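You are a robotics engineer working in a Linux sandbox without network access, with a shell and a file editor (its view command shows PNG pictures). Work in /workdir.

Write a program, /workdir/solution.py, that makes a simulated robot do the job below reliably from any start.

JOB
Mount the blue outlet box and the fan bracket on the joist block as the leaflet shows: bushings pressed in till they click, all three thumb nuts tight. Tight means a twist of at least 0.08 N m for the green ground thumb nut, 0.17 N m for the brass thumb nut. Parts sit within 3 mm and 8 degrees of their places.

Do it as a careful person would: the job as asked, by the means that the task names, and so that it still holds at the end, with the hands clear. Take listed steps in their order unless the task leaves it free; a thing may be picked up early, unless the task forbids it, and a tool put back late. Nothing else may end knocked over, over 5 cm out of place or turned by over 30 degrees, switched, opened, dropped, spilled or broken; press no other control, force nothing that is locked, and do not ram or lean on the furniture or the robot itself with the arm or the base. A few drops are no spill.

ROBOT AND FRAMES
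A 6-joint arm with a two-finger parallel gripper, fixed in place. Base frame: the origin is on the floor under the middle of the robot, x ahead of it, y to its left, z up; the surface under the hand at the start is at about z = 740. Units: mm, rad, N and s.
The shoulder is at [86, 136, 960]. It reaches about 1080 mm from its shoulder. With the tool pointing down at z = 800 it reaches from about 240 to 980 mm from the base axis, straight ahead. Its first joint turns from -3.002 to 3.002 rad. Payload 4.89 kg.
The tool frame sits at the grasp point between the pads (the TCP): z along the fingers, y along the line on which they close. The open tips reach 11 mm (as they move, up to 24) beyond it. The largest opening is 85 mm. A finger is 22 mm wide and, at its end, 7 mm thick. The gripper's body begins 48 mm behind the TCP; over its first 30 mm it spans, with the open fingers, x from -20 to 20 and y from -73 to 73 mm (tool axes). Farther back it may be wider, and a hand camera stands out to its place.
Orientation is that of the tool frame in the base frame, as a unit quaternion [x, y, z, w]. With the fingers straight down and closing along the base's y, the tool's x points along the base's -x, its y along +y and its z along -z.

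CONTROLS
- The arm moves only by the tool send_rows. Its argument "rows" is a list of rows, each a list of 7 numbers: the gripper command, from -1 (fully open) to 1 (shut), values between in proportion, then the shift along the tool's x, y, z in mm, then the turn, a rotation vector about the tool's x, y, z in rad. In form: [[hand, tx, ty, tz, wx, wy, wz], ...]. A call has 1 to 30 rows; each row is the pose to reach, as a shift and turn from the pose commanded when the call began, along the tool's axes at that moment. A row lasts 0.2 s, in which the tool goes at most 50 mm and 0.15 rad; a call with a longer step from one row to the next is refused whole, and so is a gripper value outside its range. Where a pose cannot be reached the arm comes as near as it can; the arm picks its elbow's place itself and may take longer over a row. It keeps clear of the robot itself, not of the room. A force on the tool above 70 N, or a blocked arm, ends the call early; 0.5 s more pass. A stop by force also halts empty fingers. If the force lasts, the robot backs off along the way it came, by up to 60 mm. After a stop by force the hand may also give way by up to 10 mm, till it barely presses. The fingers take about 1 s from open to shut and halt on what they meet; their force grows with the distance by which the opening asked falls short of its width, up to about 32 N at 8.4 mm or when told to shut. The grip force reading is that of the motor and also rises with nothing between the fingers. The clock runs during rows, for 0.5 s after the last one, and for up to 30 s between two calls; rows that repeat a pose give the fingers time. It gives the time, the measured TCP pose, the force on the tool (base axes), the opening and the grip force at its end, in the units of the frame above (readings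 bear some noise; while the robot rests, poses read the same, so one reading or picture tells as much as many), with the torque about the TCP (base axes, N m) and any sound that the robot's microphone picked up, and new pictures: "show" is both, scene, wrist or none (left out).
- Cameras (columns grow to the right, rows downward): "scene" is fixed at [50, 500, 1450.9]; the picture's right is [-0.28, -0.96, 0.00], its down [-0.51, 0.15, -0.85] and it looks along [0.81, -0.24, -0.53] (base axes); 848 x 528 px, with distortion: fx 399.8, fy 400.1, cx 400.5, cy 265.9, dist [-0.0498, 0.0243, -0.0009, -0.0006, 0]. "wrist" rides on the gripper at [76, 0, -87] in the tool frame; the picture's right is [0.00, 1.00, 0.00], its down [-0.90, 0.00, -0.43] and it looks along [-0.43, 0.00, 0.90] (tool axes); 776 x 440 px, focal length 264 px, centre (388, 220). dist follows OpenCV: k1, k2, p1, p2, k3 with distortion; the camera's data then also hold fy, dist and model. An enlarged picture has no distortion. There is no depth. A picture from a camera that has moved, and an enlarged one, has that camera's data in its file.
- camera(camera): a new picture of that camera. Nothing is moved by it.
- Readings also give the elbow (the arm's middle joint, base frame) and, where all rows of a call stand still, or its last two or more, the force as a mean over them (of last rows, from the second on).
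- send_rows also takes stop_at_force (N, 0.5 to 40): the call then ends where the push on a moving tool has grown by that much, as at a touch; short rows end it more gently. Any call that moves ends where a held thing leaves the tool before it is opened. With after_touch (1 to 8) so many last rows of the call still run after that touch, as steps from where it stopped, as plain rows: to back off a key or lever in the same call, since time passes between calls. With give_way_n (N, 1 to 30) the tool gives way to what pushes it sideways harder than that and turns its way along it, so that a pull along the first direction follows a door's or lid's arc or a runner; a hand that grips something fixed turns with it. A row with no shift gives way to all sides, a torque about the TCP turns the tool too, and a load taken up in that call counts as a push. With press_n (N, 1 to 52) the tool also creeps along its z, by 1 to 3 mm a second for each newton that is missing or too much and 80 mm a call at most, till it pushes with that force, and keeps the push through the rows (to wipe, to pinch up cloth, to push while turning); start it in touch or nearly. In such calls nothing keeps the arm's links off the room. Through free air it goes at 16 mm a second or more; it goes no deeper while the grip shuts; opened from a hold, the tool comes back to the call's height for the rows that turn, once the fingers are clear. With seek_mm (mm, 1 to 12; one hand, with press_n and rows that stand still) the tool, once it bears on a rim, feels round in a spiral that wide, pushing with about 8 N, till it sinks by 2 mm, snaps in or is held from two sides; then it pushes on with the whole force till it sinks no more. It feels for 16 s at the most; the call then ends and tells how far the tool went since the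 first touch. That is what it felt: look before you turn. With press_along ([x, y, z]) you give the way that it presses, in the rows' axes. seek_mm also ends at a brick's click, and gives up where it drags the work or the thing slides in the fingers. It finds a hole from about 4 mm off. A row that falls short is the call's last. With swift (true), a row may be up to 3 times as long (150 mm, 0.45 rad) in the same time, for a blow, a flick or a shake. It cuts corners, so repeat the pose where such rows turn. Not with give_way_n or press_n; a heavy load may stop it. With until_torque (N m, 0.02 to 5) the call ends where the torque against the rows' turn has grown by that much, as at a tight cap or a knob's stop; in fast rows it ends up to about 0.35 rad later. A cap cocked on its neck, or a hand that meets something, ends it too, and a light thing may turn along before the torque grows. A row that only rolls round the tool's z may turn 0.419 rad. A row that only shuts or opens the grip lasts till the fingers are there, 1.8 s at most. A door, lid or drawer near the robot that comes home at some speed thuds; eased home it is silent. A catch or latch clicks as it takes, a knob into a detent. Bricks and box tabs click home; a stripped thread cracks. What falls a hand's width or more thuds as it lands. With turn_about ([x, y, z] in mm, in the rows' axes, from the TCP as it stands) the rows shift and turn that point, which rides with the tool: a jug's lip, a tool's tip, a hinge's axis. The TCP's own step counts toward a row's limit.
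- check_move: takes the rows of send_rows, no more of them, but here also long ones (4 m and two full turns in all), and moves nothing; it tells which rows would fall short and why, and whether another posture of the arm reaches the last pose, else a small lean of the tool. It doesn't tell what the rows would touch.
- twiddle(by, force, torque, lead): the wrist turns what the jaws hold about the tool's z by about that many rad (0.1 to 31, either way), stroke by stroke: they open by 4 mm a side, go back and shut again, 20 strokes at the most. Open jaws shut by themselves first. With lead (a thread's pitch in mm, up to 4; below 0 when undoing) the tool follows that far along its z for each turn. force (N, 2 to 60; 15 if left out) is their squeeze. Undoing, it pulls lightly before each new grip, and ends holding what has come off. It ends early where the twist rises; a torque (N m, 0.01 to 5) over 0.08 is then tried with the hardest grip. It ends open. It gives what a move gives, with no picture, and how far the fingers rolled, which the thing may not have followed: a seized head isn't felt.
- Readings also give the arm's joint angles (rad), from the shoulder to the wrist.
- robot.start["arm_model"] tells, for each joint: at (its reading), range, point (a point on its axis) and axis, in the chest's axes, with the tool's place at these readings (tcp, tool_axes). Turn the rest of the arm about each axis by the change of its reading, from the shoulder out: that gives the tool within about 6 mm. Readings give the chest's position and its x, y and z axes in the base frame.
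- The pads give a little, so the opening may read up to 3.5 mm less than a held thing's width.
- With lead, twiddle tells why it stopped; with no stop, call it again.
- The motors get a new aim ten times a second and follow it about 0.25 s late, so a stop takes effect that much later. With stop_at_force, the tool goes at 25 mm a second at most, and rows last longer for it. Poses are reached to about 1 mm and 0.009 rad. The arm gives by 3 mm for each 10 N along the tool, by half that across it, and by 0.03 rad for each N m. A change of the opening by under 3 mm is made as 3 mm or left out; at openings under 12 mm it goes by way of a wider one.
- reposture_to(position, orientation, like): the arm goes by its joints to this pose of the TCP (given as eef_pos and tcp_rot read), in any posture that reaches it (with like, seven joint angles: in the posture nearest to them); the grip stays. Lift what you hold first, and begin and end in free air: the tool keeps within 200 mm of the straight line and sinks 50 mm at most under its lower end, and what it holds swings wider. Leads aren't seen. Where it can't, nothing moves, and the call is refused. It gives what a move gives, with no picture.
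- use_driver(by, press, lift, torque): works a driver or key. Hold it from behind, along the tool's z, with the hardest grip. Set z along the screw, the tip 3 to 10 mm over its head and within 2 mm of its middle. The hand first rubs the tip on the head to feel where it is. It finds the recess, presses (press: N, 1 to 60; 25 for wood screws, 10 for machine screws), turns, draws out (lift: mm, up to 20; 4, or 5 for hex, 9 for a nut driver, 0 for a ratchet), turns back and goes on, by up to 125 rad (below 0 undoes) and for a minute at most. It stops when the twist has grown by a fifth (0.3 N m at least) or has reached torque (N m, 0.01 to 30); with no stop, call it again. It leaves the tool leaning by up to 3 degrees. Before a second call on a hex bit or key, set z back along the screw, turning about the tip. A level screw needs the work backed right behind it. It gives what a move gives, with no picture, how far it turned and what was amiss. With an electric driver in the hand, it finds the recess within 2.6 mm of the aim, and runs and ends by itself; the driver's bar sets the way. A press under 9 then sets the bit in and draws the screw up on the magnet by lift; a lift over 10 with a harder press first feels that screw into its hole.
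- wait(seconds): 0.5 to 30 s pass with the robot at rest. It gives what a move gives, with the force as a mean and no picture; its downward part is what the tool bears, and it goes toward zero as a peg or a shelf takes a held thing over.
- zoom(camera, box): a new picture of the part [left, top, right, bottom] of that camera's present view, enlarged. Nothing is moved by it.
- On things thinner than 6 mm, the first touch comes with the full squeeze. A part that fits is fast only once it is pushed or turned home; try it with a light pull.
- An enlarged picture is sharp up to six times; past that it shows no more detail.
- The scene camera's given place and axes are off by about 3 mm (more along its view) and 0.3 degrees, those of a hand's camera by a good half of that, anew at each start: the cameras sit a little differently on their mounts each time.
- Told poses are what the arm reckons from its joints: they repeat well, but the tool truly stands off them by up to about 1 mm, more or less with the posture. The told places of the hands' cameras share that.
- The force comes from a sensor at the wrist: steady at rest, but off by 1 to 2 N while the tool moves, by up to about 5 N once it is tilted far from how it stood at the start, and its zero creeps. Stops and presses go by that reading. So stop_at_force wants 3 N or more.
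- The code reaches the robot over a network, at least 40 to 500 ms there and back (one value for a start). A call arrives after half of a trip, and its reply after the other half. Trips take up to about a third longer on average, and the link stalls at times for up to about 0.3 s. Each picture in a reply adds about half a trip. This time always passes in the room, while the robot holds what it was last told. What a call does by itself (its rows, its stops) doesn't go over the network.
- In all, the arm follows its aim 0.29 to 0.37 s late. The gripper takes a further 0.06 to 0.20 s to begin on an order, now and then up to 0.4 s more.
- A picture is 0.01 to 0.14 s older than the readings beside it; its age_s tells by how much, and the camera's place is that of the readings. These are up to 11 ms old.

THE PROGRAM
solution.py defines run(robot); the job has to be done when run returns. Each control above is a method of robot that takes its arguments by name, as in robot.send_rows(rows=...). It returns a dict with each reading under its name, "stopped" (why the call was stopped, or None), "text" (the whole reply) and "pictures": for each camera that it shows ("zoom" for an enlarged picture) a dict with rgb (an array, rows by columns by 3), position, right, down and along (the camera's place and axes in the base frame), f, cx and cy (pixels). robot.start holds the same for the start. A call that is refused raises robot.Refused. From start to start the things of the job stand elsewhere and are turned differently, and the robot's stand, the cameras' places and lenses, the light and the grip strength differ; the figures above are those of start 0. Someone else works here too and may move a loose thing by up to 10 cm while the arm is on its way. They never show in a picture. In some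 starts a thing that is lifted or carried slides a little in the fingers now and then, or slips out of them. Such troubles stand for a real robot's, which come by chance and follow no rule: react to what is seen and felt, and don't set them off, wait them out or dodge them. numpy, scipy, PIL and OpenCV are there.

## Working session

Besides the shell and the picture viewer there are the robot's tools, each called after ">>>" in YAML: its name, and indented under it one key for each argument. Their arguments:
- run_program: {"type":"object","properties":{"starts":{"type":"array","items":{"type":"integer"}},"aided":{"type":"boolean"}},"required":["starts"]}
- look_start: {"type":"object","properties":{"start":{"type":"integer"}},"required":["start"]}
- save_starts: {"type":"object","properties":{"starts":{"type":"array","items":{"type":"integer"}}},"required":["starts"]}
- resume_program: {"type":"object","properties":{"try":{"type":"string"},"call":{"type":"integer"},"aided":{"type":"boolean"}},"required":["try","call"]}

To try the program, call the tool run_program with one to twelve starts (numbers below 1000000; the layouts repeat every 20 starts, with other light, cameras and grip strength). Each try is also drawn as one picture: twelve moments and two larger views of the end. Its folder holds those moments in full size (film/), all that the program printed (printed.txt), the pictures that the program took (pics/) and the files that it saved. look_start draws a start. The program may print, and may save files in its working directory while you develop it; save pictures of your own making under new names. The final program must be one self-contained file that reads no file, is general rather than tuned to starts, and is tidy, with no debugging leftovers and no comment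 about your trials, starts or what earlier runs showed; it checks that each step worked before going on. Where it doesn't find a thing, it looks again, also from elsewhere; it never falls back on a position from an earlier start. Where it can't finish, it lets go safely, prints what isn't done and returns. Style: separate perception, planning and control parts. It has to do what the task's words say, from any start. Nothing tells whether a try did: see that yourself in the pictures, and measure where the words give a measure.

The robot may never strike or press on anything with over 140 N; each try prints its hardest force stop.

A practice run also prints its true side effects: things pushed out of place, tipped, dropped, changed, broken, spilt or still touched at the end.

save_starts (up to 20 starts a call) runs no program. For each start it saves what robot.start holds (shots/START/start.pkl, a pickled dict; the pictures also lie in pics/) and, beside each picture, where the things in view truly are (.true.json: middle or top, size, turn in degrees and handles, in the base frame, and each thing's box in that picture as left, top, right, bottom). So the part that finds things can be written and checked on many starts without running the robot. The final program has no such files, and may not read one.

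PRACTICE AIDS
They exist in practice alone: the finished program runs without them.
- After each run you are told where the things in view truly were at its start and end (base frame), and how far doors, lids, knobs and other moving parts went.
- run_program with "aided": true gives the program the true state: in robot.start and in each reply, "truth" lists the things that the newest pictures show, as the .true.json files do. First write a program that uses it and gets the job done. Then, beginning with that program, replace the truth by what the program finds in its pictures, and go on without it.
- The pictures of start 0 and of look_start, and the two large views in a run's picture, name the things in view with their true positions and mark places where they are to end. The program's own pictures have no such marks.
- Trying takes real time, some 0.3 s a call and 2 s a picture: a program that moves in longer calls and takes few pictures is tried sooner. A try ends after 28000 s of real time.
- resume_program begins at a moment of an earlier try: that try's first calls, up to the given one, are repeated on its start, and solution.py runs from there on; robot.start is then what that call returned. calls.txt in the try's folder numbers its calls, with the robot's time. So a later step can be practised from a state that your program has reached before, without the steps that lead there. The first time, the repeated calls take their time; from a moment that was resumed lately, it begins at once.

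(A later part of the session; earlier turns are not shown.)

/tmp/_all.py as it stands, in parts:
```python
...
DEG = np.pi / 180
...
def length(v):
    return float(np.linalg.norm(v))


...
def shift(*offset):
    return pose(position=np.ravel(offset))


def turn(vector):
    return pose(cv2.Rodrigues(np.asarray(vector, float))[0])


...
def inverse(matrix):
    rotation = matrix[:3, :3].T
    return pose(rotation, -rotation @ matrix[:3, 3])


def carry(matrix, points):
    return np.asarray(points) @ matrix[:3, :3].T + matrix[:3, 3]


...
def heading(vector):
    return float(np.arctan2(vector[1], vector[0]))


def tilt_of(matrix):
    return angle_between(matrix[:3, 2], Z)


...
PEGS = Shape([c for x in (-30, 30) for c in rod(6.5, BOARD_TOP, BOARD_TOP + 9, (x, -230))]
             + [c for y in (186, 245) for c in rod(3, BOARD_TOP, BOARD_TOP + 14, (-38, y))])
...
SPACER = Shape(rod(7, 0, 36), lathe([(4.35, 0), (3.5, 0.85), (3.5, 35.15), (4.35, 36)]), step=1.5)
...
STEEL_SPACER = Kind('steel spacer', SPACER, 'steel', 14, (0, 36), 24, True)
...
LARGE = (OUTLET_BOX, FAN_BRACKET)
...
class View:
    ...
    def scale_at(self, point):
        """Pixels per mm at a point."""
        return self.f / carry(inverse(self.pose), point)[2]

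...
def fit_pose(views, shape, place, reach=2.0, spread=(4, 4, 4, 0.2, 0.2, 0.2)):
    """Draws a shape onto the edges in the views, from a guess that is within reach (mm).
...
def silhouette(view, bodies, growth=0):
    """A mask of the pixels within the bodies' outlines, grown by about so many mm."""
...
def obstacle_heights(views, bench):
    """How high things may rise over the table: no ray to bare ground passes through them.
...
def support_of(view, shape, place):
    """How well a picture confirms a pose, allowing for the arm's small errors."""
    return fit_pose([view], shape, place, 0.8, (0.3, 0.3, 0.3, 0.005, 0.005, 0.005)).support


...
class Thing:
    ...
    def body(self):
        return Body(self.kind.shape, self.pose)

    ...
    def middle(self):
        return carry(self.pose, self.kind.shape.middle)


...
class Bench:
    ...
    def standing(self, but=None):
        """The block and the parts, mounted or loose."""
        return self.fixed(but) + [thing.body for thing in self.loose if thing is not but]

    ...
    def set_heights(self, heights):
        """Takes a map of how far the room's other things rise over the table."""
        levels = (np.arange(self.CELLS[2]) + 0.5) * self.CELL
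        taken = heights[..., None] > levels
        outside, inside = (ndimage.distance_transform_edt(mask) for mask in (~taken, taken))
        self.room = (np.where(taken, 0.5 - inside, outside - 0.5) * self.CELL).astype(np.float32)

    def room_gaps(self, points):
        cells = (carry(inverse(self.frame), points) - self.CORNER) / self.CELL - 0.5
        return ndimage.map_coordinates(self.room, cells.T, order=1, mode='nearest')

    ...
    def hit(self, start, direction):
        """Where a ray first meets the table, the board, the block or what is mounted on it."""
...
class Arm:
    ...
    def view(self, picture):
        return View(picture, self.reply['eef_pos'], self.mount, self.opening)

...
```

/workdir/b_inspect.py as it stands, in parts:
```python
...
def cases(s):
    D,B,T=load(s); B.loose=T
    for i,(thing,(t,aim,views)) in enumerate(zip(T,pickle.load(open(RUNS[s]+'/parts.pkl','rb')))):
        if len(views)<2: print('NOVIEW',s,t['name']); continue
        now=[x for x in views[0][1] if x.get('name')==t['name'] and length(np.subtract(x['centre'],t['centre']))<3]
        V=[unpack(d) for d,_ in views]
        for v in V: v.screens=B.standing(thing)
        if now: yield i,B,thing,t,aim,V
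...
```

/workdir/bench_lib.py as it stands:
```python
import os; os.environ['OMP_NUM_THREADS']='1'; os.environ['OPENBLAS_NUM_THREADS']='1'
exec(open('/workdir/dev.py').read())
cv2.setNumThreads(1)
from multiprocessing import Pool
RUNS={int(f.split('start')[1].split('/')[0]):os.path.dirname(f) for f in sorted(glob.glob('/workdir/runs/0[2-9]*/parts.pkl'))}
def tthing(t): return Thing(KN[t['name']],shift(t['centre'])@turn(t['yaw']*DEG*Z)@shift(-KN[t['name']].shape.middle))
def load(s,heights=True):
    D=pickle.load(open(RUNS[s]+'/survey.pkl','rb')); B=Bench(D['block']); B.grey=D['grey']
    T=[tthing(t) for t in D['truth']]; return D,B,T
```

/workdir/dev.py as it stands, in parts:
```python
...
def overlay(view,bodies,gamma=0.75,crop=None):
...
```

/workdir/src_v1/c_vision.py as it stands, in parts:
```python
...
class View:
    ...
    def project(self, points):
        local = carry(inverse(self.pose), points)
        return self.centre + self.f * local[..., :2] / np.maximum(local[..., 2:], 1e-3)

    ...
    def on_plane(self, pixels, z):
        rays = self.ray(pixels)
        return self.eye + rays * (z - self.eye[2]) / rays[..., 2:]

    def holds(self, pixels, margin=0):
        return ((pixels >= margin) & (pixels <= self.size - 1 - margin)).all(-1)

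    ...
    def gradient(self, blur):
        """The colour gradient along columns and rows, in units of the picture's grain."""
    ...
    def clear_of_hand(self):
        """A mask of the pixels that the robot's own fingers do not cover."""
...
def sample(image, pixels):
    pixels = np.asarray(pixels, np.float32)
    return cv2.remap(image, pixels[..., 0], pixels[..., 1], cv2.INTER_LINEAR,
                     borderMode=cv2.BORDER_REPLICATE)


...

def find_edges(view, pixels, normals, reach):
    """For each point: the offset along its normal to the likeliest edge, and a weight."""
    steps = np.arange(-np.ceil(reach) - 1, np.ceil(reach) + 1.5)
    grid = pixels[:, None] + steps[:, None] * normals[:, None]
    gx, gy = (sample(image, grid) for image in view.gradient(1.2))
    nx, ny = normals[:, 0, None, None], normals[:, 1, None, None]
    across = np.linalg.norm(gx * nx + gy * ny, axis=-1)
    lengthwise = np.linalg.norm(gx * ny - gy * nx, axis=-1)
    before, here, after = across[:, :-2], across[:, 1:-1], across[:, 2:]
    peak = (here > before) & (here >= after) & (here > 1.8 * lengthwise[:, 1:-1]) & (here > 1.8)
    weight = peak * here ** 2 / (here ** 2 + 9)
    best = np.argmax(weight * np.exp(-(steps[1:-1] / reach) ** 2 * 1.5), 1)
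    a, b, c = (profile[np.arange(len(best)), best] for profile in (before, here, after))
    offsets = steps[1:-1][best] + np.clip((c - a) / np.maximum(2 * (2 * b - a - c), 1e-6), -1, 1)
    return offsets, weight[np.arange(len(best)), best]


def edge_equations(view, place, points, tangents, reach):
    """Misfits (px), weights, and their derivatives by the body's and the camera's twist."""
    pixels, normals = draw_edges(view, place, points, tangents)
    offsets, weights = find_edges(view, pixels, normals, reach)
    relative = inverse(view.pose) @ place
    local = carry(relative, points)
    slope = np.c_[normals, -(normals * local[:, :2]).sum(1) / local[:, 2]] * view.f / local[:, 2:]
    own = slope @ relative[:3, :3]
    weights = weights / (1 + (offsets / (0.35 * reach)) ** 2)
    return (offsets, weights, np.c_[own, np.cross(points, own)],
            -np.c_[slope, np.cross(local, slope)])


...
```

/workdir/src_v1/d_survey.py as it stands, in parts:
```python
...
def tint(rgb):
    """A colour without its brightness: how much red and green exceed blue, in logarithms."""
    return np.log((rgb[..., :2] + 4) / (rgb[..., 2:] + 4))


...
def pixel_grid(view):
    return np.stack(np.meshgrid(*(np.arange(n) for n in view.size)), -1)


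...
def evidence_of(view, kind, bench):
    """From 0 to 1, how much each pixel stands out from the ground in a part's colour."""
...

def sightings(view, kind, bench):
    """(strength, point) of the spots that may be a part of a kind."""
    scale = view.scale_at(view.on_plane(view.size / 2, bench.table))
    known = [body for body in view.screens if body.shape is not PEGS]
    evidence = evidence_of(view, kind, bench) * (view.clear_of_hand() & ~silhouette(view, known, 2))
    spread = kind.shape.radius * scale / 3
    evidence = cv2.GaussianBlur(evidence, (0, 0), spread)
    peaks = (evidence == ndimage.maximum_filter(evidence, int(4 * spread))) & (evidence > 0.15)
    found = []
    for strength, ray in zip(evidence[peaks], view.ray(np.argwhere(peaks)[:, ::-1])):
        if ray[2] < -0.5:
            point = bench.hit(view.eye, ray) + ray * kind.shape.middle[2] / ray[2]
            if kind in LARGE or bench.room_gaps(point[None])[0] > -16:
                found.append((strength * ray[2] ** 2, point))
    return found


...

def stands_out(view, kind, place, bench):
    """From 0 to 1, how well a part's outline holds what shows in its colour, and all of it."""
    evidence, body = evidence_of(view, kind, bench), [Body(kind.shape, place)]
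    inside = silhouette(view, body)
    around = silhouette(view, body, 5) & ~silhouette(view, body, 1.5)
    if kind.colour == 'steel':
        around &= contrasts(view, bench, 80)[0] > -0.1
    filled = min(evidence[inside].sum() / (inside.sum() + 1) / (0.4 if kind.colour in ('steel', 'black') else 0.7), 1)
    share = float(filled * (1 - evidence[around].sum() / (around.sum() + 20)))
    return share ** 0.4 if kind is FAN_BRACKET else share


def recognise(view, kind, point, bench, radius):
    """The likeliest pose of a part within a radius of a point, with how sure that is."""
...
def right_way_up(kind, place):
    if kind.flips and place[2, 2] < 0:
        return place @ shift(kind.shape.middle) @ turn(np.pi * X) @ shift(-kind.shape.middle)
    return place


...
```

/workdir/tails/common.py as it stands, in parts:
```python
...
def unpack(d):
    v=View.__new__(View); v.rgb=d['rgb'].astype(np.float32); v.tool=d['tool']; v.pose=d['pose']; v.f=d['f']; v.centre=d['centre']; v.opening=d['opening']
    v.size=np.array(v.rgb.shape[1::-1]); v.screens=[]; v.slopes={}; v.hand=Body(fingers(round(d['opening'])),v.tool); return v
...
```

View /tmp/m.png

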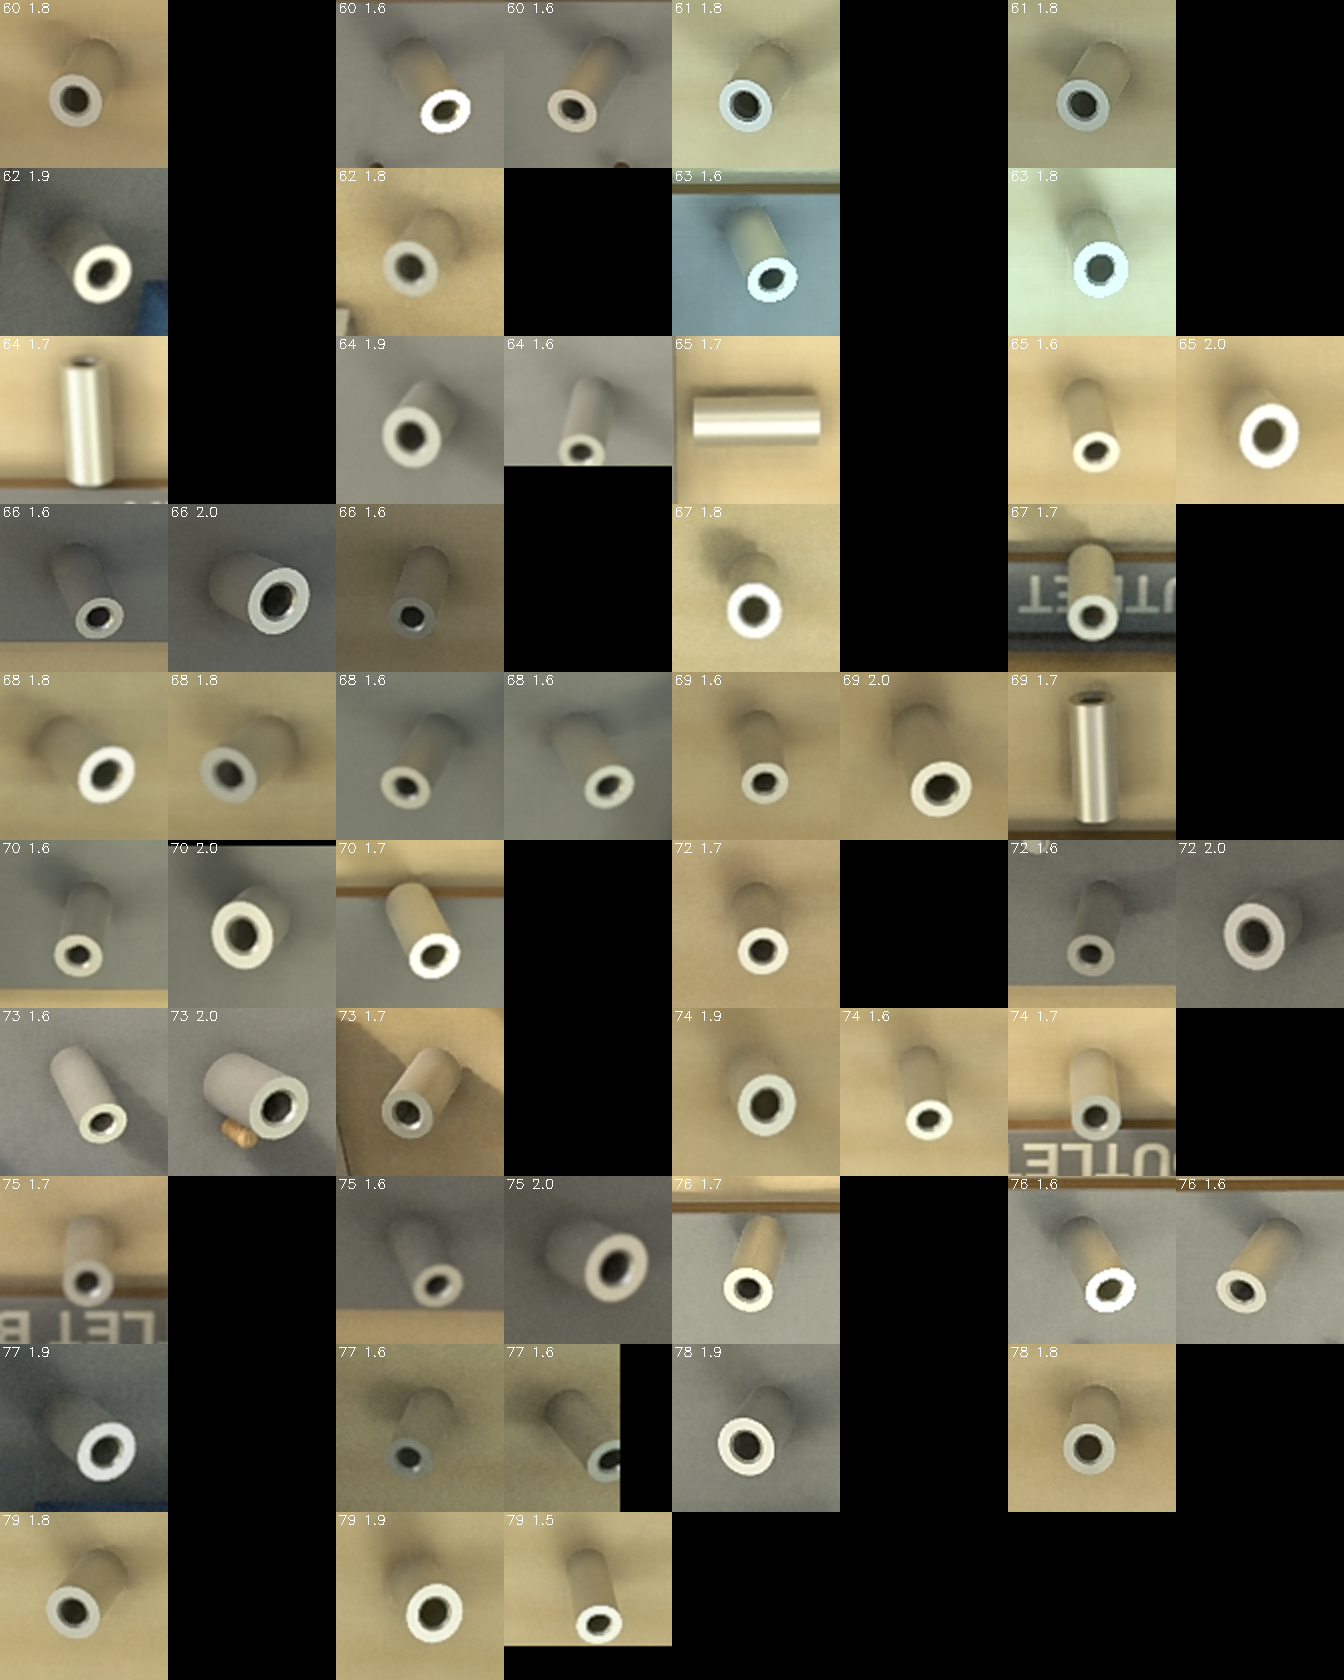

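```bash
cd /workdir && python3 - <<'EOF'
p='src/c_vision.py'; s=open(p).read()
a=s.index('def find_edges'); b=s.index('def edge_equations')
s=s[:a]+'''def find_edges(view, pixels, normals, reach):
    """For each point: the offset along its normal to the likeliest edge, and a weight.

    The soft edges of shadows and of the sheen on round things weigh little.
    """
    steps = np.arange(-np.ceil(reach) - 4, np.ceil(reach) + 4.5)
    grid = pixels[:, None] + steps[:, None] * normals[:, None]
    gx, gy = (sample(image, grid) for image in view.gradient(1.2))
    nx, ny = normals[:, 0, None, None], normals[:, 1, None, None]
    across = np.linalg.norm(gx * nx + gy * ny, axis=-1)
    lengthwise = np.linalg.norm(gx * ny - gy * nx, axis=-1)[:, 4:-4]
    steps, before, here, after = steps[4:-4], across[:, 3:-5], across[:, 4:-4], across[:, 5:-3]
    peak = (here > before) & (here >= after) & (here > 1.8 * lengthwise) & (here > 1.8)
    flank = np.minimum(across[:, :-8], across[:, 8:]) / np.maximum(here, 1e-6)
    weight = peak * here ** 2 / (here ** 2 + 9) * np.clip((0.65 - flank) / 0.3, 0.1, 1)
    best = np.argmax(weight * np.exp(-(steps / reach) ** 2 * 1.5), 1)
    a, b, c = (profile[np.arange(len(best)), best] for profile in (before, here, after))
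    offsets = steps[best] + np.clip((c - a) / np.maximum(2 * (2 * b - a - c), 1e-6), -1, 1)
    return offsets, weight[np.arange(len(best)), best]


'''+s[b:]
open(p,'w').write(s)
EOF
cat > t21.py <<'EOF'
exec(open('/workdir/bench_lib.py').read())
def rectified(view,bench,height,angle=0.0,half=260):
    c=view.on_plane(view.size/2,bench.table+height); g=np.stack(np.meshgrid(*[np.arange(-half,half,1.0)]*2),-1)
    P=c+np.dstack([g,0*g[...,0]])@turn(angle*Z)[:3,:3].T; px=view.project(P)
    return P,np.log(sample(cv2.GaussianBlur(view.rgb,(0,0),0.8),px)+10),view.holds(px,2)
def bores(view,bench):
    P,L,ok=rectified(view,bench,40); L=L.mean(2)
    ring=np.min([np.roll(L,np.round(5.5*turn(a*DEG*Z)[:2,0]).astype(int),(0,1)) for a in range(0,360,30)],0)
    return P,(ring-cv2.dilate(L,np.ones((3,3))))*ndimage.binary_erosion(ok,iterations=6)
def bars(view,bench,angle):
    P,L,ok=rectified(view,bench,14,angle)
    M=cv2.blur(L,(27,1)); V=cv2.blur((cv2.blur(L*L,(27,1))-M*M).mean(2),(1,11))
    E=np.minimum(*[cv2.blur(((M-np.roll(cv2.blur(L,(3,1)),s,1))**2).mean(2),(1,11)) for s in(-23,23)])
    return P,np.sqrt(E/(V+0.03**2))*(cv2.erode(ok.astype('u1'),np.ones((11,49)))>0)
def peaks(P,R,th):
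    m=(R==ndimage.maximum_filter(R,15))&(R>th); return list(zip(R[m],P[m]))
def one(s):
    D,B,T=load(s); C=[unpack(d) for d in D['close']]; W=[unpack(d) for d in D['wide']]; B.loose=[t for t in T if t.kind is not STEEL_SPACER]; B.set_heights(obstacle_heights(W,B))
    U=[];Ly=[]
    for v in C:
        v.screens=B.standing(); known=[b for b in v.screens if b.shape is not PEGS]; free=v.clear_of_hand()&~silhouette(v,known,2)
        ok=lambda p:free[tuple(v.project(p).astype(int)[::-1])] and B.room_gaps(p[None])[0]>-16
        U+=[x for x in peaks(*bores(v,B),0.1) if ok(x[1])]
        for a in range(0,180,12): Ly+=[x for x in peaks(*bars(v,B,a*DEG),1.5) if ok(x[1])]
    out=f'{s} '
    for name,L,dz in(('bore',U,18),('bar',Ly,7)):
        L.sort(key=lambda x:-x[0]); K=[]
        for r,p in L:
            if all(length(p-q)>14 for _,q in K): K.append((r,p))
        out+=f'\n   {name} '+' '.join(f'{r:.2f}'+('*' if any(t.kind is STEEL_SPACER and length((t.middle+dz*Z-p))<12 for t in T) else str(p[:2].astype(int)) if i<3 else '') for i,(r,p) in enumerate(K[:8]))
    return out
if __name__=='__main__':
    with Pool(2) as p:
        for o in p.imap(one,sorted(RUNS)): print(o,flush=True)
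EOF
time python3 t21.py
```

```text
60 
   bore 1.92* 1.53* 0.54[545  13] 0.47 0.42 0.36 0.35 0.32
   bar 19.34[ 701 -788] 18.87[ 583 -666] 18.12[557  29] 16.54 16.52 16.42 15.85 14.63
61 
   bore 1.64* 1.37* 0.56[495 -43] 0.55 0.37 0.24 0.24 0.22
   bar 22.66[ 890 -466] 20.98[ 753 -818] 20.24[711  24] 19.30 19.29 19.15 17.22 15.60
62 
   bore 1.85* 1.43* 0.44[506   7] 0.44 0.44 0.37 0.36 0.36
   bar 22.59[ 872 -416] 17.60[ 532 -617] 17.47[ 893 -392] 16.65 16.50 15.70 14.94 13.91
63 
   bore 1.55* 1.26* 0.57[496  62] 0.46 0.41 0.36 0.31 0.24
   bar 20.52[710  74] 19.91[ 532 -618] 18.50[ 650 -742] 17.16 17.06 16.43 16.36 15.72
64 
   bore 1.81* 0.47[ 806 -276] 0.41[ 803 -369] 0.39 0.37 0.28 0.17 0.15
   bar 18.24[ 582 -617] 17.11[ 717 -282] 16.04[ 663 -483] 14.64 14.33 14.14 13.31 13.05
65 
   bore 1.59* 0.49[494   6] 0.41[495 -16] 0.35 0.27 0.19 0.16 0.12
   bar 19.82[ 531 -618] 18.25[712  74] 16.86[ 650 -739] 16.50 15.58 14.37 14.28 14.23
66 
   bore 1.87* 1.17* 0.41[606  65] 0.35 0.33 0.29 0.28 0.26
   bar 18.48[ 750 -742] 17.54[ 634 -619] 16.42[ 713 -483] 15.67 15.47 15.23 14.55 14.06
67 
   bore 1.63* 1.59* 0.46[495  13] 0.45 0.37 0.33 0.27 0.27
   bar 25.87[ 425 -358] 18.50[ 424 -377] 17.55[ 651 -793] 17.25 16.77 15.77 14.90 14.46
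68 
   bore 1.72* 1.65* 0.56[ 496 -143] 0.53 0.51 0.36 0.36 0.32
   bar 21.87[ 532 -766] 17.61[ 651 -889] 16.62[711 -75] 16.50 15.14 13.64 13.25 13.23
69 
   bore 1.89* 0.51[783 -56] 0.51[743 -96] 0.39 0.32 0.29 0.29 0.23
   bar 24.73[ 356 -590] 14.38[ 945 -202] 14.11[ 707 -133] 14.11 13.95 13.36 11.55 10.98
70 
   bore 1.79* 1.61* 0.40[ 766 -345] 0.34 0.33 0.32 0.29 0.21
   bar 18.59[474 -61] 17.44[ 532 -619] 16.40[ 685 -766] 16.24 15.62 15.06 13.33 12.80
72 
   bore 1.78* 1.64* 0.55[496 -36] 0.55 0.40 0.32 0.28 0.27
   bar 17.44[ 651 -836] 16.64[712 -25] 16.27[ 534 -717] 15.41 15.03 14.93 14.62 14.38
73 
   bore 1.59* 1.35* 0.48[ 749 -364] 0.36 0.28 0.27 0.24 0.17
   bar 18.39[533 -96] 16.68[ 533 -718] 16.01[ 650 -838] 15.44 14.09 13.44 13.19 12.68
74 
   bore 1.77* 1.45* 0.44[507  14] 0.42 0.39 0.38 0.34 0.31
   bar 17.98[ 531 -668] 14.31[ 650 -788] 13.77[ 612 -531] 12.78 12.25 12.03 12.03 11.68
75 
   bore 1.68* 1.39* 0.50[ 737 -308] 0.40 0.39 0.38 0.31 0.26
   bar 20.34[791  57] 14.78[ 649 -692] 14.44[ 685 -714] 13.76 13.72 12.95 12.57 12.18
76 
   bore 1.84* 1.81* 0.55[495  13] 0.49 0.43 0.35 0.27 0.27
   bar 21.77[712  25] 18.29[ 534 -668] 18.25[ 651 -790] 17.82 16.32 16.10 15.55 15.00
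77 
   bore 1.66* 1.15* 0.39[ 744 -416] 0.39 0.34 0.33 0.22 0.21
   bar 17.59[712  24] 17.12[ 520 -668] 15.80[ 651 -794] 15.49 13.90 12.33 12.30 12.29
78 
   bore 1.85* 1.54* 0.62[546 -36] 0.62 0.39 0.32 0.28 0.26
   bar 19.35[ 701 -839] 18.15[ 583 -718] 16.86[ 655 -574] 15.40 15.18 15.16 15.15 14.90
79 
   bore 1.83* 1.71* 0.40[543 -90] 0.38 0.32 0.29 0.26 0.24
   bar 19.07[ 475 -453] 17.97[ 520 -119] 17.43[846 -56] 16.75 16.32 15.93 15.86 15.48/workdir/t21.py:14: RuntimeWarning: invalid value encountered in sqrt
  return P,np.sqrt(E/(V+0.03**2))*(cv2.erode(ok.astype('u1'),np.ones((11,49)))>0)
/workdir/t21.py:14: RuntimeWarning: invalid value encountered in sqrt
  return P,np.sqrt(E/(V+0.03**2))*(cv2.erode(ok.astype('u1'),np.ones((11,49)))>0)

real	2m8.430s
user	3m58.844s
sys	0m3.907s
```

```bash
cd /workdir && python3 - <<'EOF'
s=open('t21.py').read()
a=s.index('def bars'); b=s.index('def peaks')
s=s[:a]+'''def bars(view,bench,angle):
    P,L,ok=rectified(view,bench,14,angle)
    M=cv2.blur(L,(27,1)); V=cv2.blur((cv2.blur(L*L,(27,1))-M*M).mean(2),(1,11))
    E=[cv2.blur(((M-np.roll(cv2.blur(L,(3,1)),s,1))**2).mean(2),(1,11)) for s in(-23,23)]
    m=cv2.blur(M,(1,11)); st=(cv2.blur(M*M,(1,11))-m*m).mean(2)
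    E+=[st+((m-np.roll(M,s,0))**2).mean(2) for s in(-12,12)]
    bright=cv2.dilate(M.mean(2),np.ones((9,1)))-np.maximum(*[np.roll(M.mean(2),s,0) for s in(-12,12)])
    return P,np.sqrt(np.maximum(np.min(E+[6*st],0),0)/(V+0.03**2))*(cv2.erode(ok.astype('u1'),np.ones((11,49)))>0)*np.clip(1+bright/0.2,0,1)
'''+s[b:]
s=s.replace("(('bore',U,18),('bar',Ly,7))","(('bar',Ly,7),)").replace("out+=f'\\n   {name} '","out+=f' {name} '").replace("U+=[x","#U+=[x")
open('t21.py','w').write(s)
EOF
time python3 t21.py
```

```text
60  bar 5.39[ 589 -739] 4.54[ 674 -746] 4.38[ 639 -744] 4.20 4.10 3.86 3.56 3.55
61  bar 7.05[886 -36] 5.40[ 538 -741] 4.70[ 690 -120] 4.44 4.41 4.04 4.00 3.86
62  bar 5.19[ 537 -689] 4.56[700  76] 4.54[690 -68] 4.20 4.17 4.08 4.08 3.84
63  bar 4.97[691 -69] 4.63[ 536 -690] 4.19[ 624 -697] 4.06 3.99 3.97 3.93 3.78
64  bar 5.67* 5.42[ 551 -679] 4.85[ 586 -690] 4.42 4.31 4.27 4.07 3.96
65  bar 6.38[ 763 -355] 5.56[ 536 -691] 5.19[689 -70] 4.37 4.30 4.24 4.21 4.09*
66  bar 5.48[ 639 -690] 4.65[ 724 -696] 4.23[ 760 -696] 4.18 4.07 3.76 3.62 3.51
67  bar 6.16[ 731 -331] 5.16[ 508 -103] 5.13[ 661 -778] 4.34 4.27 4.14 4.13 3.93
68  bar 5.24[ 538 -841] 4.24[ 661 -847] 4.22[700 -72] 4.15 4.10 4.10 4.07 3.90
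69  bar 4.84[ 373 -273] 4.66[ 409 -768] 4.46[ 422 -781] 4.24 4.13 3.77 3.70 3.62
70  bar 4.70[ 537 -690] 4.67[ 614 -693] 4.13[ 650 -693] 3.67 3.55 3.53 3.52 3.44
72  bar 5.14[ 540 -791] 4.51[ 590 -795] 4.49[ 625 -796] 4.19 4.00 4.00 3.97 3.75
73  bar 5.53[ 539 -790] 4.61[ 690 -166] 4.43[ 624 -795] 4.24 4.24 4.21 4.02 3.93
74  bar 5.13[ 537 -740] 5.05[ 706 -468] 4.69[734 -40] 4.57 4.40 4.33 4.32 4.31
75  bar 5.49[ 538 -640] 4.97[689 -18] 4.68[ 712 -460] 4.53 4.46 4.41 4.13 4.03
76  bar 5.09[ 690 -119] 4.99[ 538 -741] 4.22[ 660 -747] 4.20 4.18 3.94 3.88 3.82
77  bar 5.76[ 692 -120] 4.61[ 538 -741] 4.40[ 660 -747] 4.16 4.10 3.99 3.97 3.88
78  bar 5.11[ 588 -790] 4.44[ 674 -796] 4.16[ 640 -797] 4.07 4.03 3.90 3.84 3.71
79  bar 5.50[ 692 -617] 5.28[ 586 -789] 4.30[ 709 -796] 4.22 4.18 4.12 4.02 3.87
real	2m7.221s
user	3m56.923s
sys	0m3.378s
```

```bash
cd /workdir && cat > t22.py <<'EOF'
exec(open('/workdir/b_inspect.py').read().split("ONLY=sys")[0])
ims=[]
for s in (64,65,69):
    for i,B,thing,t,aim,V in cases(s):
        if thing.kind is STEEL_SPACER and t.get('tilt')==90:
            P=shift(t['centre'])@turn((t['yaw']+90)*DEG*Z)@turn(np.pi/2*Y)@shift(0,0,-18)
            P=fit_pose(V,SPACER,P,1.0,(0.7,2,2,0.1,0.01,0.01)).pose; print(s,carry(P,SPACER.middle)-t['centre'],[round(support_of(v,SPACER,P),2) for v in V])
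            for v in V:
                im=overlay(v,[(SPACER,P)],0.8) if 0 else (255*(v.rgb[:,:,::-1]/255.)**0.8).astype('u1'); x,y=v.project(thing.middle).astype(int)
                im=cv2.copyMakeBorder(im,130,130,130,130,0)[y:y+260,x:x+260]; ims.append(im)
cv2.imwrite('/tmp/m.png',np.vstack([np.hstack(ims[i:i+6]) for i in range(0,18,6)]))
EOF
python3 t22.py
```

```text
64 [-0.5   0.4  -0.19] [np.float64(0.83), np.float64(0.95), np.float64(0.94), np.float64(0.84), np.float64(0.91), np.float64(0.78)]
65 [ 0.23 -0.49 -0.4 ] [np.float64(0.91), np.float64(0.83), np.float64(0.77), np.float64(0.85), np.float64(0.9), np.float64(0.87)]
69 [ 0.44 -0.05 -0.4 ] [np.float64(0.81), np.float64(0.68), np.float64(0.83), np.float64(0.82), np.float64(0.76), np.float64(0.8)]
```

View /tmp/m.png

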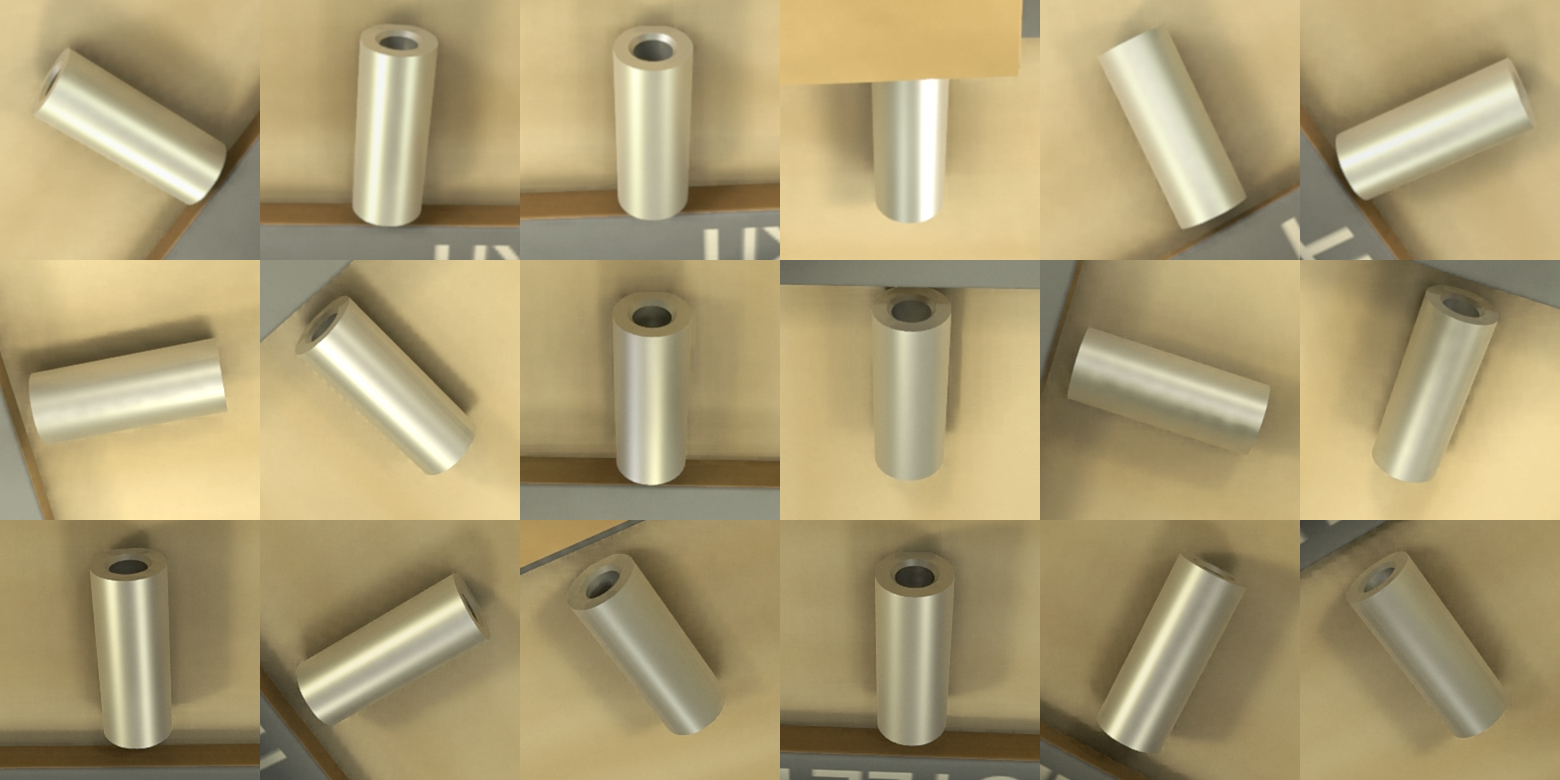

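```bash
cd /workdir && python3 - <<'EOF'
p='src/d_survey.py'; s=open(p).read()
s=s.replace('''def sightings(view, kind, bench):
    """(strength, point) of the spots that may be a part of a kind."""
    scale = view.scale_at(view.on_plane(view.size / 2, bench.table))
    known = [body for body in view.screens if body.shape is not PEGS]
    evidence = evidence_of(view, kind, bench) * (view.clear_of_hand() & ~silhouette(view, known, 2))
    spread = kind.shape.radius * scale / 3
    evidence = cv2.GaussianBlur(evidence, (0, 0), spread)
    peaks = (evidence == ndimage.maximum_filter(evidence, int(4 * spread))) & (evidence > 0.15)
    found = []
    for strength, ray in zip(evidence[peaks], view.ray(np.argwhere(peaks)[:, ::-1])):
        if ray[2] < -0.5:
            point = bench.hit(view.eye, ray) + ray * kind.shape.middle[2] / ray[2]
            if kind in LARGE or bench.room_gaps(point[None])[0] > -16:
                found.append((strength * ray[2] ** 2, point))
    return found
''','''def circle(radius, z=0.0, angles=np.arange(0, 360, 30) * DEG):
    return np.c_[radius * np.cos(angles), radius * np.sin(angles), z + 0 * angles]


def bore_darkness(view, bench):
    """For each pixel, how much darker it is than all of a spacer's top around it would be."""
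    light = np.log(cv2.GaussianBlur(view.rgb, (0, 0), 0.8).mean(2) + 10)
    tops = view.on_plane(pixel_grid(view)[::2, ::2], bench.table + 40)
    ring = np.min([sample(light, view.project(tops + offset)) for offset in circle(5.5)], axis=0)
    return cv2.resize(ring, tuple(view.size)) - cv2.dilate(light, np.ones((5, 5)))


def sightings(view, kind, bench):
    """(strength, point) of the spots that may be a part of a kind."""
    scale = view.scale_at(view.on_plane(view.size / 2, bench.table))
    known = [body for body in view.screens if body.shape is not PEGS]
    free = view.clear_of_hand() & ~silhouette(view, known, 2)
    spread, height = kind.shape.radius * scale / 3, kind.shape.middle[2]
    cues = [(cv2.GaussianBlur(evidence_of(view, kind, bench) * free, (0, 0), spread), 0.15, height)]
    if kind is STEEL_SPACER:
        cues.append((bore_darkness(view, bench) * free * 2, 1.4, 2 * height))
    found = []
    for evidence, least, level in cues:
        peaks = (evidence == ndimage.maximum_filter(evidence, int(4 * spread))) & (evidence > least)
        for strength, ray in zip(evidence[peaks], view.ray(np.argwhere(peaks)[:, ::-1])):
            if ray[2] < -0.5:
                point = bench.hit(view.eye, ray) + ray * level / ray[2] + (height - level) * Z
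                if kind in LARGE or bench.room_gaps(point[None])[0] > -16:
                    found.append((strength * ray[2] ** 2, point))
    return found
''')
s=s.replace('''def stands_out(view, kind, place, bench):
    """From 0 to 1, how well a part's outline holds what shows in its colour, and all of it."""
''','''def sheen_features(view, place):
    place = right_way_up(STEEL_SPACER, place)
    eye = carry(inverse(place), view.eye)
    smooth = cv2.GaussianBlur(view.rgb, (0, 0), 0.8)
    shade = lambda points: np.log(sample(smooth, view.project(carry(place, np.array(points)))) + 10)
    bore = shade([circle(5.7, 36), circle(1.5, 36)]).mean(2)
    angles = heading(eye) + np.linspace(-1, 1, 9)
    side = shade([circle(7, z, angles) for z in np.arange(3, 34, 2.0)])
    ends = shade([circle(7, z, angles) for z in (-3, 39)])
    mean = side.mean(0)
    grey = tint(np.exp(mean) - 10) - tint(bench_grey[0])
    return (bore[0].min() - bore[1].max(), mean.std(0).mean(), side.std(0).mean(), np.sqrt(((ends - mean) ** 2).mean((1, 2))).min(), mean.max(0).mean() - np.log(bench_grey[0] + 10).mean(), *np.median(grey, 0))


bench_grey = [None]


def stands_out(view, kind, place, bench):
    """From 0 to 1, how well a part's outline holds what shows in its colour, and all of it."""
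''')
open(p,'w').write(s)
EOF
cat > t23.py <<'EOF'
exec(open('/workdir/b_inspect.py').read().split("ONLY=sys")[0])
def one(s):
    out=[]
    D,B,T=load(s); bench_grey[0]=B.grey; C=[unpack(d) for d in D['close']]; W=[unpack(d) for d in D['wide']]; B.loose=[t for t in T if t.kind is not STEEL_SPACER]; B.set_heights(obstacle_heights(W,B))
    for v in C: v.screens=B.standing()
    seen=sorted([(*x,v) for v in C for x in sightings(v,STEEL_SPACER,B)],key=lambda x:-x[0]); tried=[]
    for rank,(st,p,v) in enumerate(seen):
        if len(tried)>=25: break
        if any(length(p-q)<19 for q in tried): continue
        tried.append(p); r=recognise(v,STEEL_SPACER,p,B,12); d=min(length(t.middle-r.middle) for t in T if t.kind is STEEL_SPACER)
        out.append((s,'survey',len(tried),st,d,tilt_of(r.pose)/DEG,support_of(v,SPACER,r.pose),*sheen_features(v,r.pose),*r.middle[:2]))
    for i,B,thing,t,aim,V in cases(s):
        if thing.kind is STEEL_SPACER:
            P=shift(t['centre'])@turn((t['yaw']+90)*DEG*Z)@turn(t['tilt']*DEG*Y)@shift(0,0,-18)
            P=fit_pose(V,SPACER,P,1.0,(0.7,2,2,0.1,0.01,0.01)).pose
            for v in V: out.append((s,'close',0,0,0,t['tilt'],support_of(v,SPACER,P),*sheen_features(v,P),0,0))
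    return out
if __name__=='__main__':
    with Pool(2) as p: R=[r for o in p.map(one,sorted(RUNS),1) for r in o]
    pickle.dump(R,open('/tmp/R.pkl','wb'))
    A=np.array([r[2:] for r in R]); close=np.array([r[1]=='close' for r in R]); true=A[:,2]<9; up=A[:,3]<20
    print('rank str d tilt sup bore streak uneven ends bright red green')
    for name,m in(('close up',close&up),('survey up true',~close&up&true),('survey up false',~close&up&~true),('survey lying false',~close&~up&~true)):
        print(name,m.sum()); print(np.percentile(A[m],[0,10,50,90,100],axis=0)[:,:12])
    print(A[true&~up][:,:12])
EOF
time python3 t23.py
```

```text
rank str d tilt sup bore streak uneven ends bright red green
close up 70
[[ 0.    0.    0.    0.    0.71  0.7   0.01  0.01  0.06 -0.42 -0.01  0.  ]
 [ 0.    0.    0.    0.    0.81  0.82  0.03  0.01  0.11 -0.27  0.06  0.04]
 [ 0.    0.    0.    0.    0.88  1.17  0.06  0.03  0.19 -0.05  0.35  0.23]
 [ 0.    0.    0.    0.    0.93  1.44  0.12  0.06  0.36  0.26  0.42  0.29]
 [ 0.    0.    0.    0.    0.97  1.69  0.26  0.11  0.61  0.53  0.45  0.32]]
survey up true 35
[[ 1.    0.51  0.28  0.    0.58 -0.08  0.01  0.02  0.07 -0.28  0.01  0.01]
 [ 1.    2.03  0.43  0.01  0.64  1.16  0.02  0.04  0.08 -0.2   0.06  0.04]
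 [ 1.    2.67  0.75  0.02  0.73  1.56  0.04  0.07  0.14  0.06  0.33  0.22]
 [ 2.    3.29  1.39  0.05  0.83  1.82  0.08  0.1   0.33  0.27  0.41  0.29]
 [18.    3.37  2.    7.26  0.9   1.88  0.18  0.17  0.55  0.49  0.46  0.3 ]]
survey up false 52
[[  8.     0.35  36.62   0.     0.02  -1.99   0.01   0.     0.01  -1.07  -0.36  -0.27]
 [ 13.1    0.37  65.76   0.     0.27  -0.78   0.05   0.01   0.02  -0.32  -0.04  -0.03]
 [ 20.     0.46 181.88   0.04   0.5   -0.52   0.16   0.14   0.25   0.1    0.06   0.05]
 [ 24.9    0.6  602.96  18.55   0.69  -0.13   0.2    0.2    0.33   0.28   0.42   0.29]
 [ 25.     0.77 789.42  19.85   0.73  -0.01   0.38   0.38   0.53   0.87   1.07   0.84]]
survey lying false 385
[[  2.     0.27   9.67  20.12   0.09  -1.54   0.     0.01   0.    -0.93  -1.05  -0.53]
 [  4.     0.42 106.51  89.46   0.3   -1.08   0.02   0.02   0.02  -0.3   -0.04  -0.03]
 [ 13.     0.6  436.83  89.95   0.45  -0.19   0.1    0.2    0.18   0.14   0.17   0.11]
 [ 23.     0.82 710.47  90.     0.64  -0.02   0.29   0.36   0.43   0.42   0.43   0.29]
 [ 25.     0.95 956.8   90.     0.93   0.     0.41   0.5    0.7    0.91   1.34   0.47]]
[[12.    0.62  1.38 89.9   0.46 -0.69  0.26  0.01  0.54  0.69  0.04  0.04]
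 [ 0.    0.    0.   90.    0.83 -0.82  0.28  0.02  0.29  0.69  0.11  0.1 ]
 [ 0.    0.    0.   90.    0.95 -0.53  0.22  0.02  0.47  0.66  0.13  0.1 ]
 [ 0.    0.    0.   90.    0.94 -0.42  0.17  0.03  0.38  0.64  0.14  0.1 ]
 [ 0.    0.    0.   90.    0.84 -0.02  0.23  0.02  0.27  0.74  0.05  0.04]
 [ 0.    0.    0.   90.    0.91 -0.59  0.21  0.02  0.26  0.62  0.1   0.08]
 [ 0.    0.    0.   90.    0.78 -0.55  0.19  0.02  0.41  0.63  0.11  0.09]
 [ 0.    0.    0.   90.    0.91 -0.42  0.19  0.03  0.22  0.58  0.14  0.1 ]
 [ 0.    0.    0.   90.    0.83 -0.56  0.23  0.02  0.22  0.65  0.15  0.11]
 [ 0.    0.    0.   90.    0.77  0.38  0.23  0.04  0.48  0.45  0.15  0.12]
 [ 0.    0.    0.   90.    0.85 -0.25  0.1   0.01  0.18  0.31  0.18  0.13]
 [ 0.    0.    0.   90.    0.9  -0.62  0.22  0.03  0.35  0.38  0.21  0.16]
 [ 0.    0.    0.   90.    0.87 -0.46  0.14  0.07  0.23  0.39  0.17  0.12]
 [13.    0.59  3.24 89.95  0.62 -1.    0.3   0.04  0.8   0.72  0.1   0.1 ]
 [ 0.    0.    0.   90.    0.81  0.29  0.25  0.03  0.91  0.71  0.16  0.16]
 [ 0.    0.    0.   90.    0.68 -0.07  0.26  0.03  0.62  0.78  0.12  0.13]
 [ 0.    0.    0.   90.    0.83 -0.34  0.13  0.01  0.21  0.48  0.2   0.18]
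 [ 0.    0.    0.   90.    0.82  0.39  0.17  0.03  0.92  0.51  0.17  0.16]
 [ 0.    0.    0.   90.    0.76 -0.48  0.27  0.03  0.65  0.68  0.16  0.16]
 [ 0.    0.    0.   90.    0.8  -0.39  0.1   0.03  0.17  0.35  0.2   0.17]
 [ 1.    3.08  6.13 20.75  0.81  1.74  0.19  0.05  0.11  0.56 -0.03 -0.05]]
real	1m48.438s
user	3m23.590s
sys	0m3.547s
```

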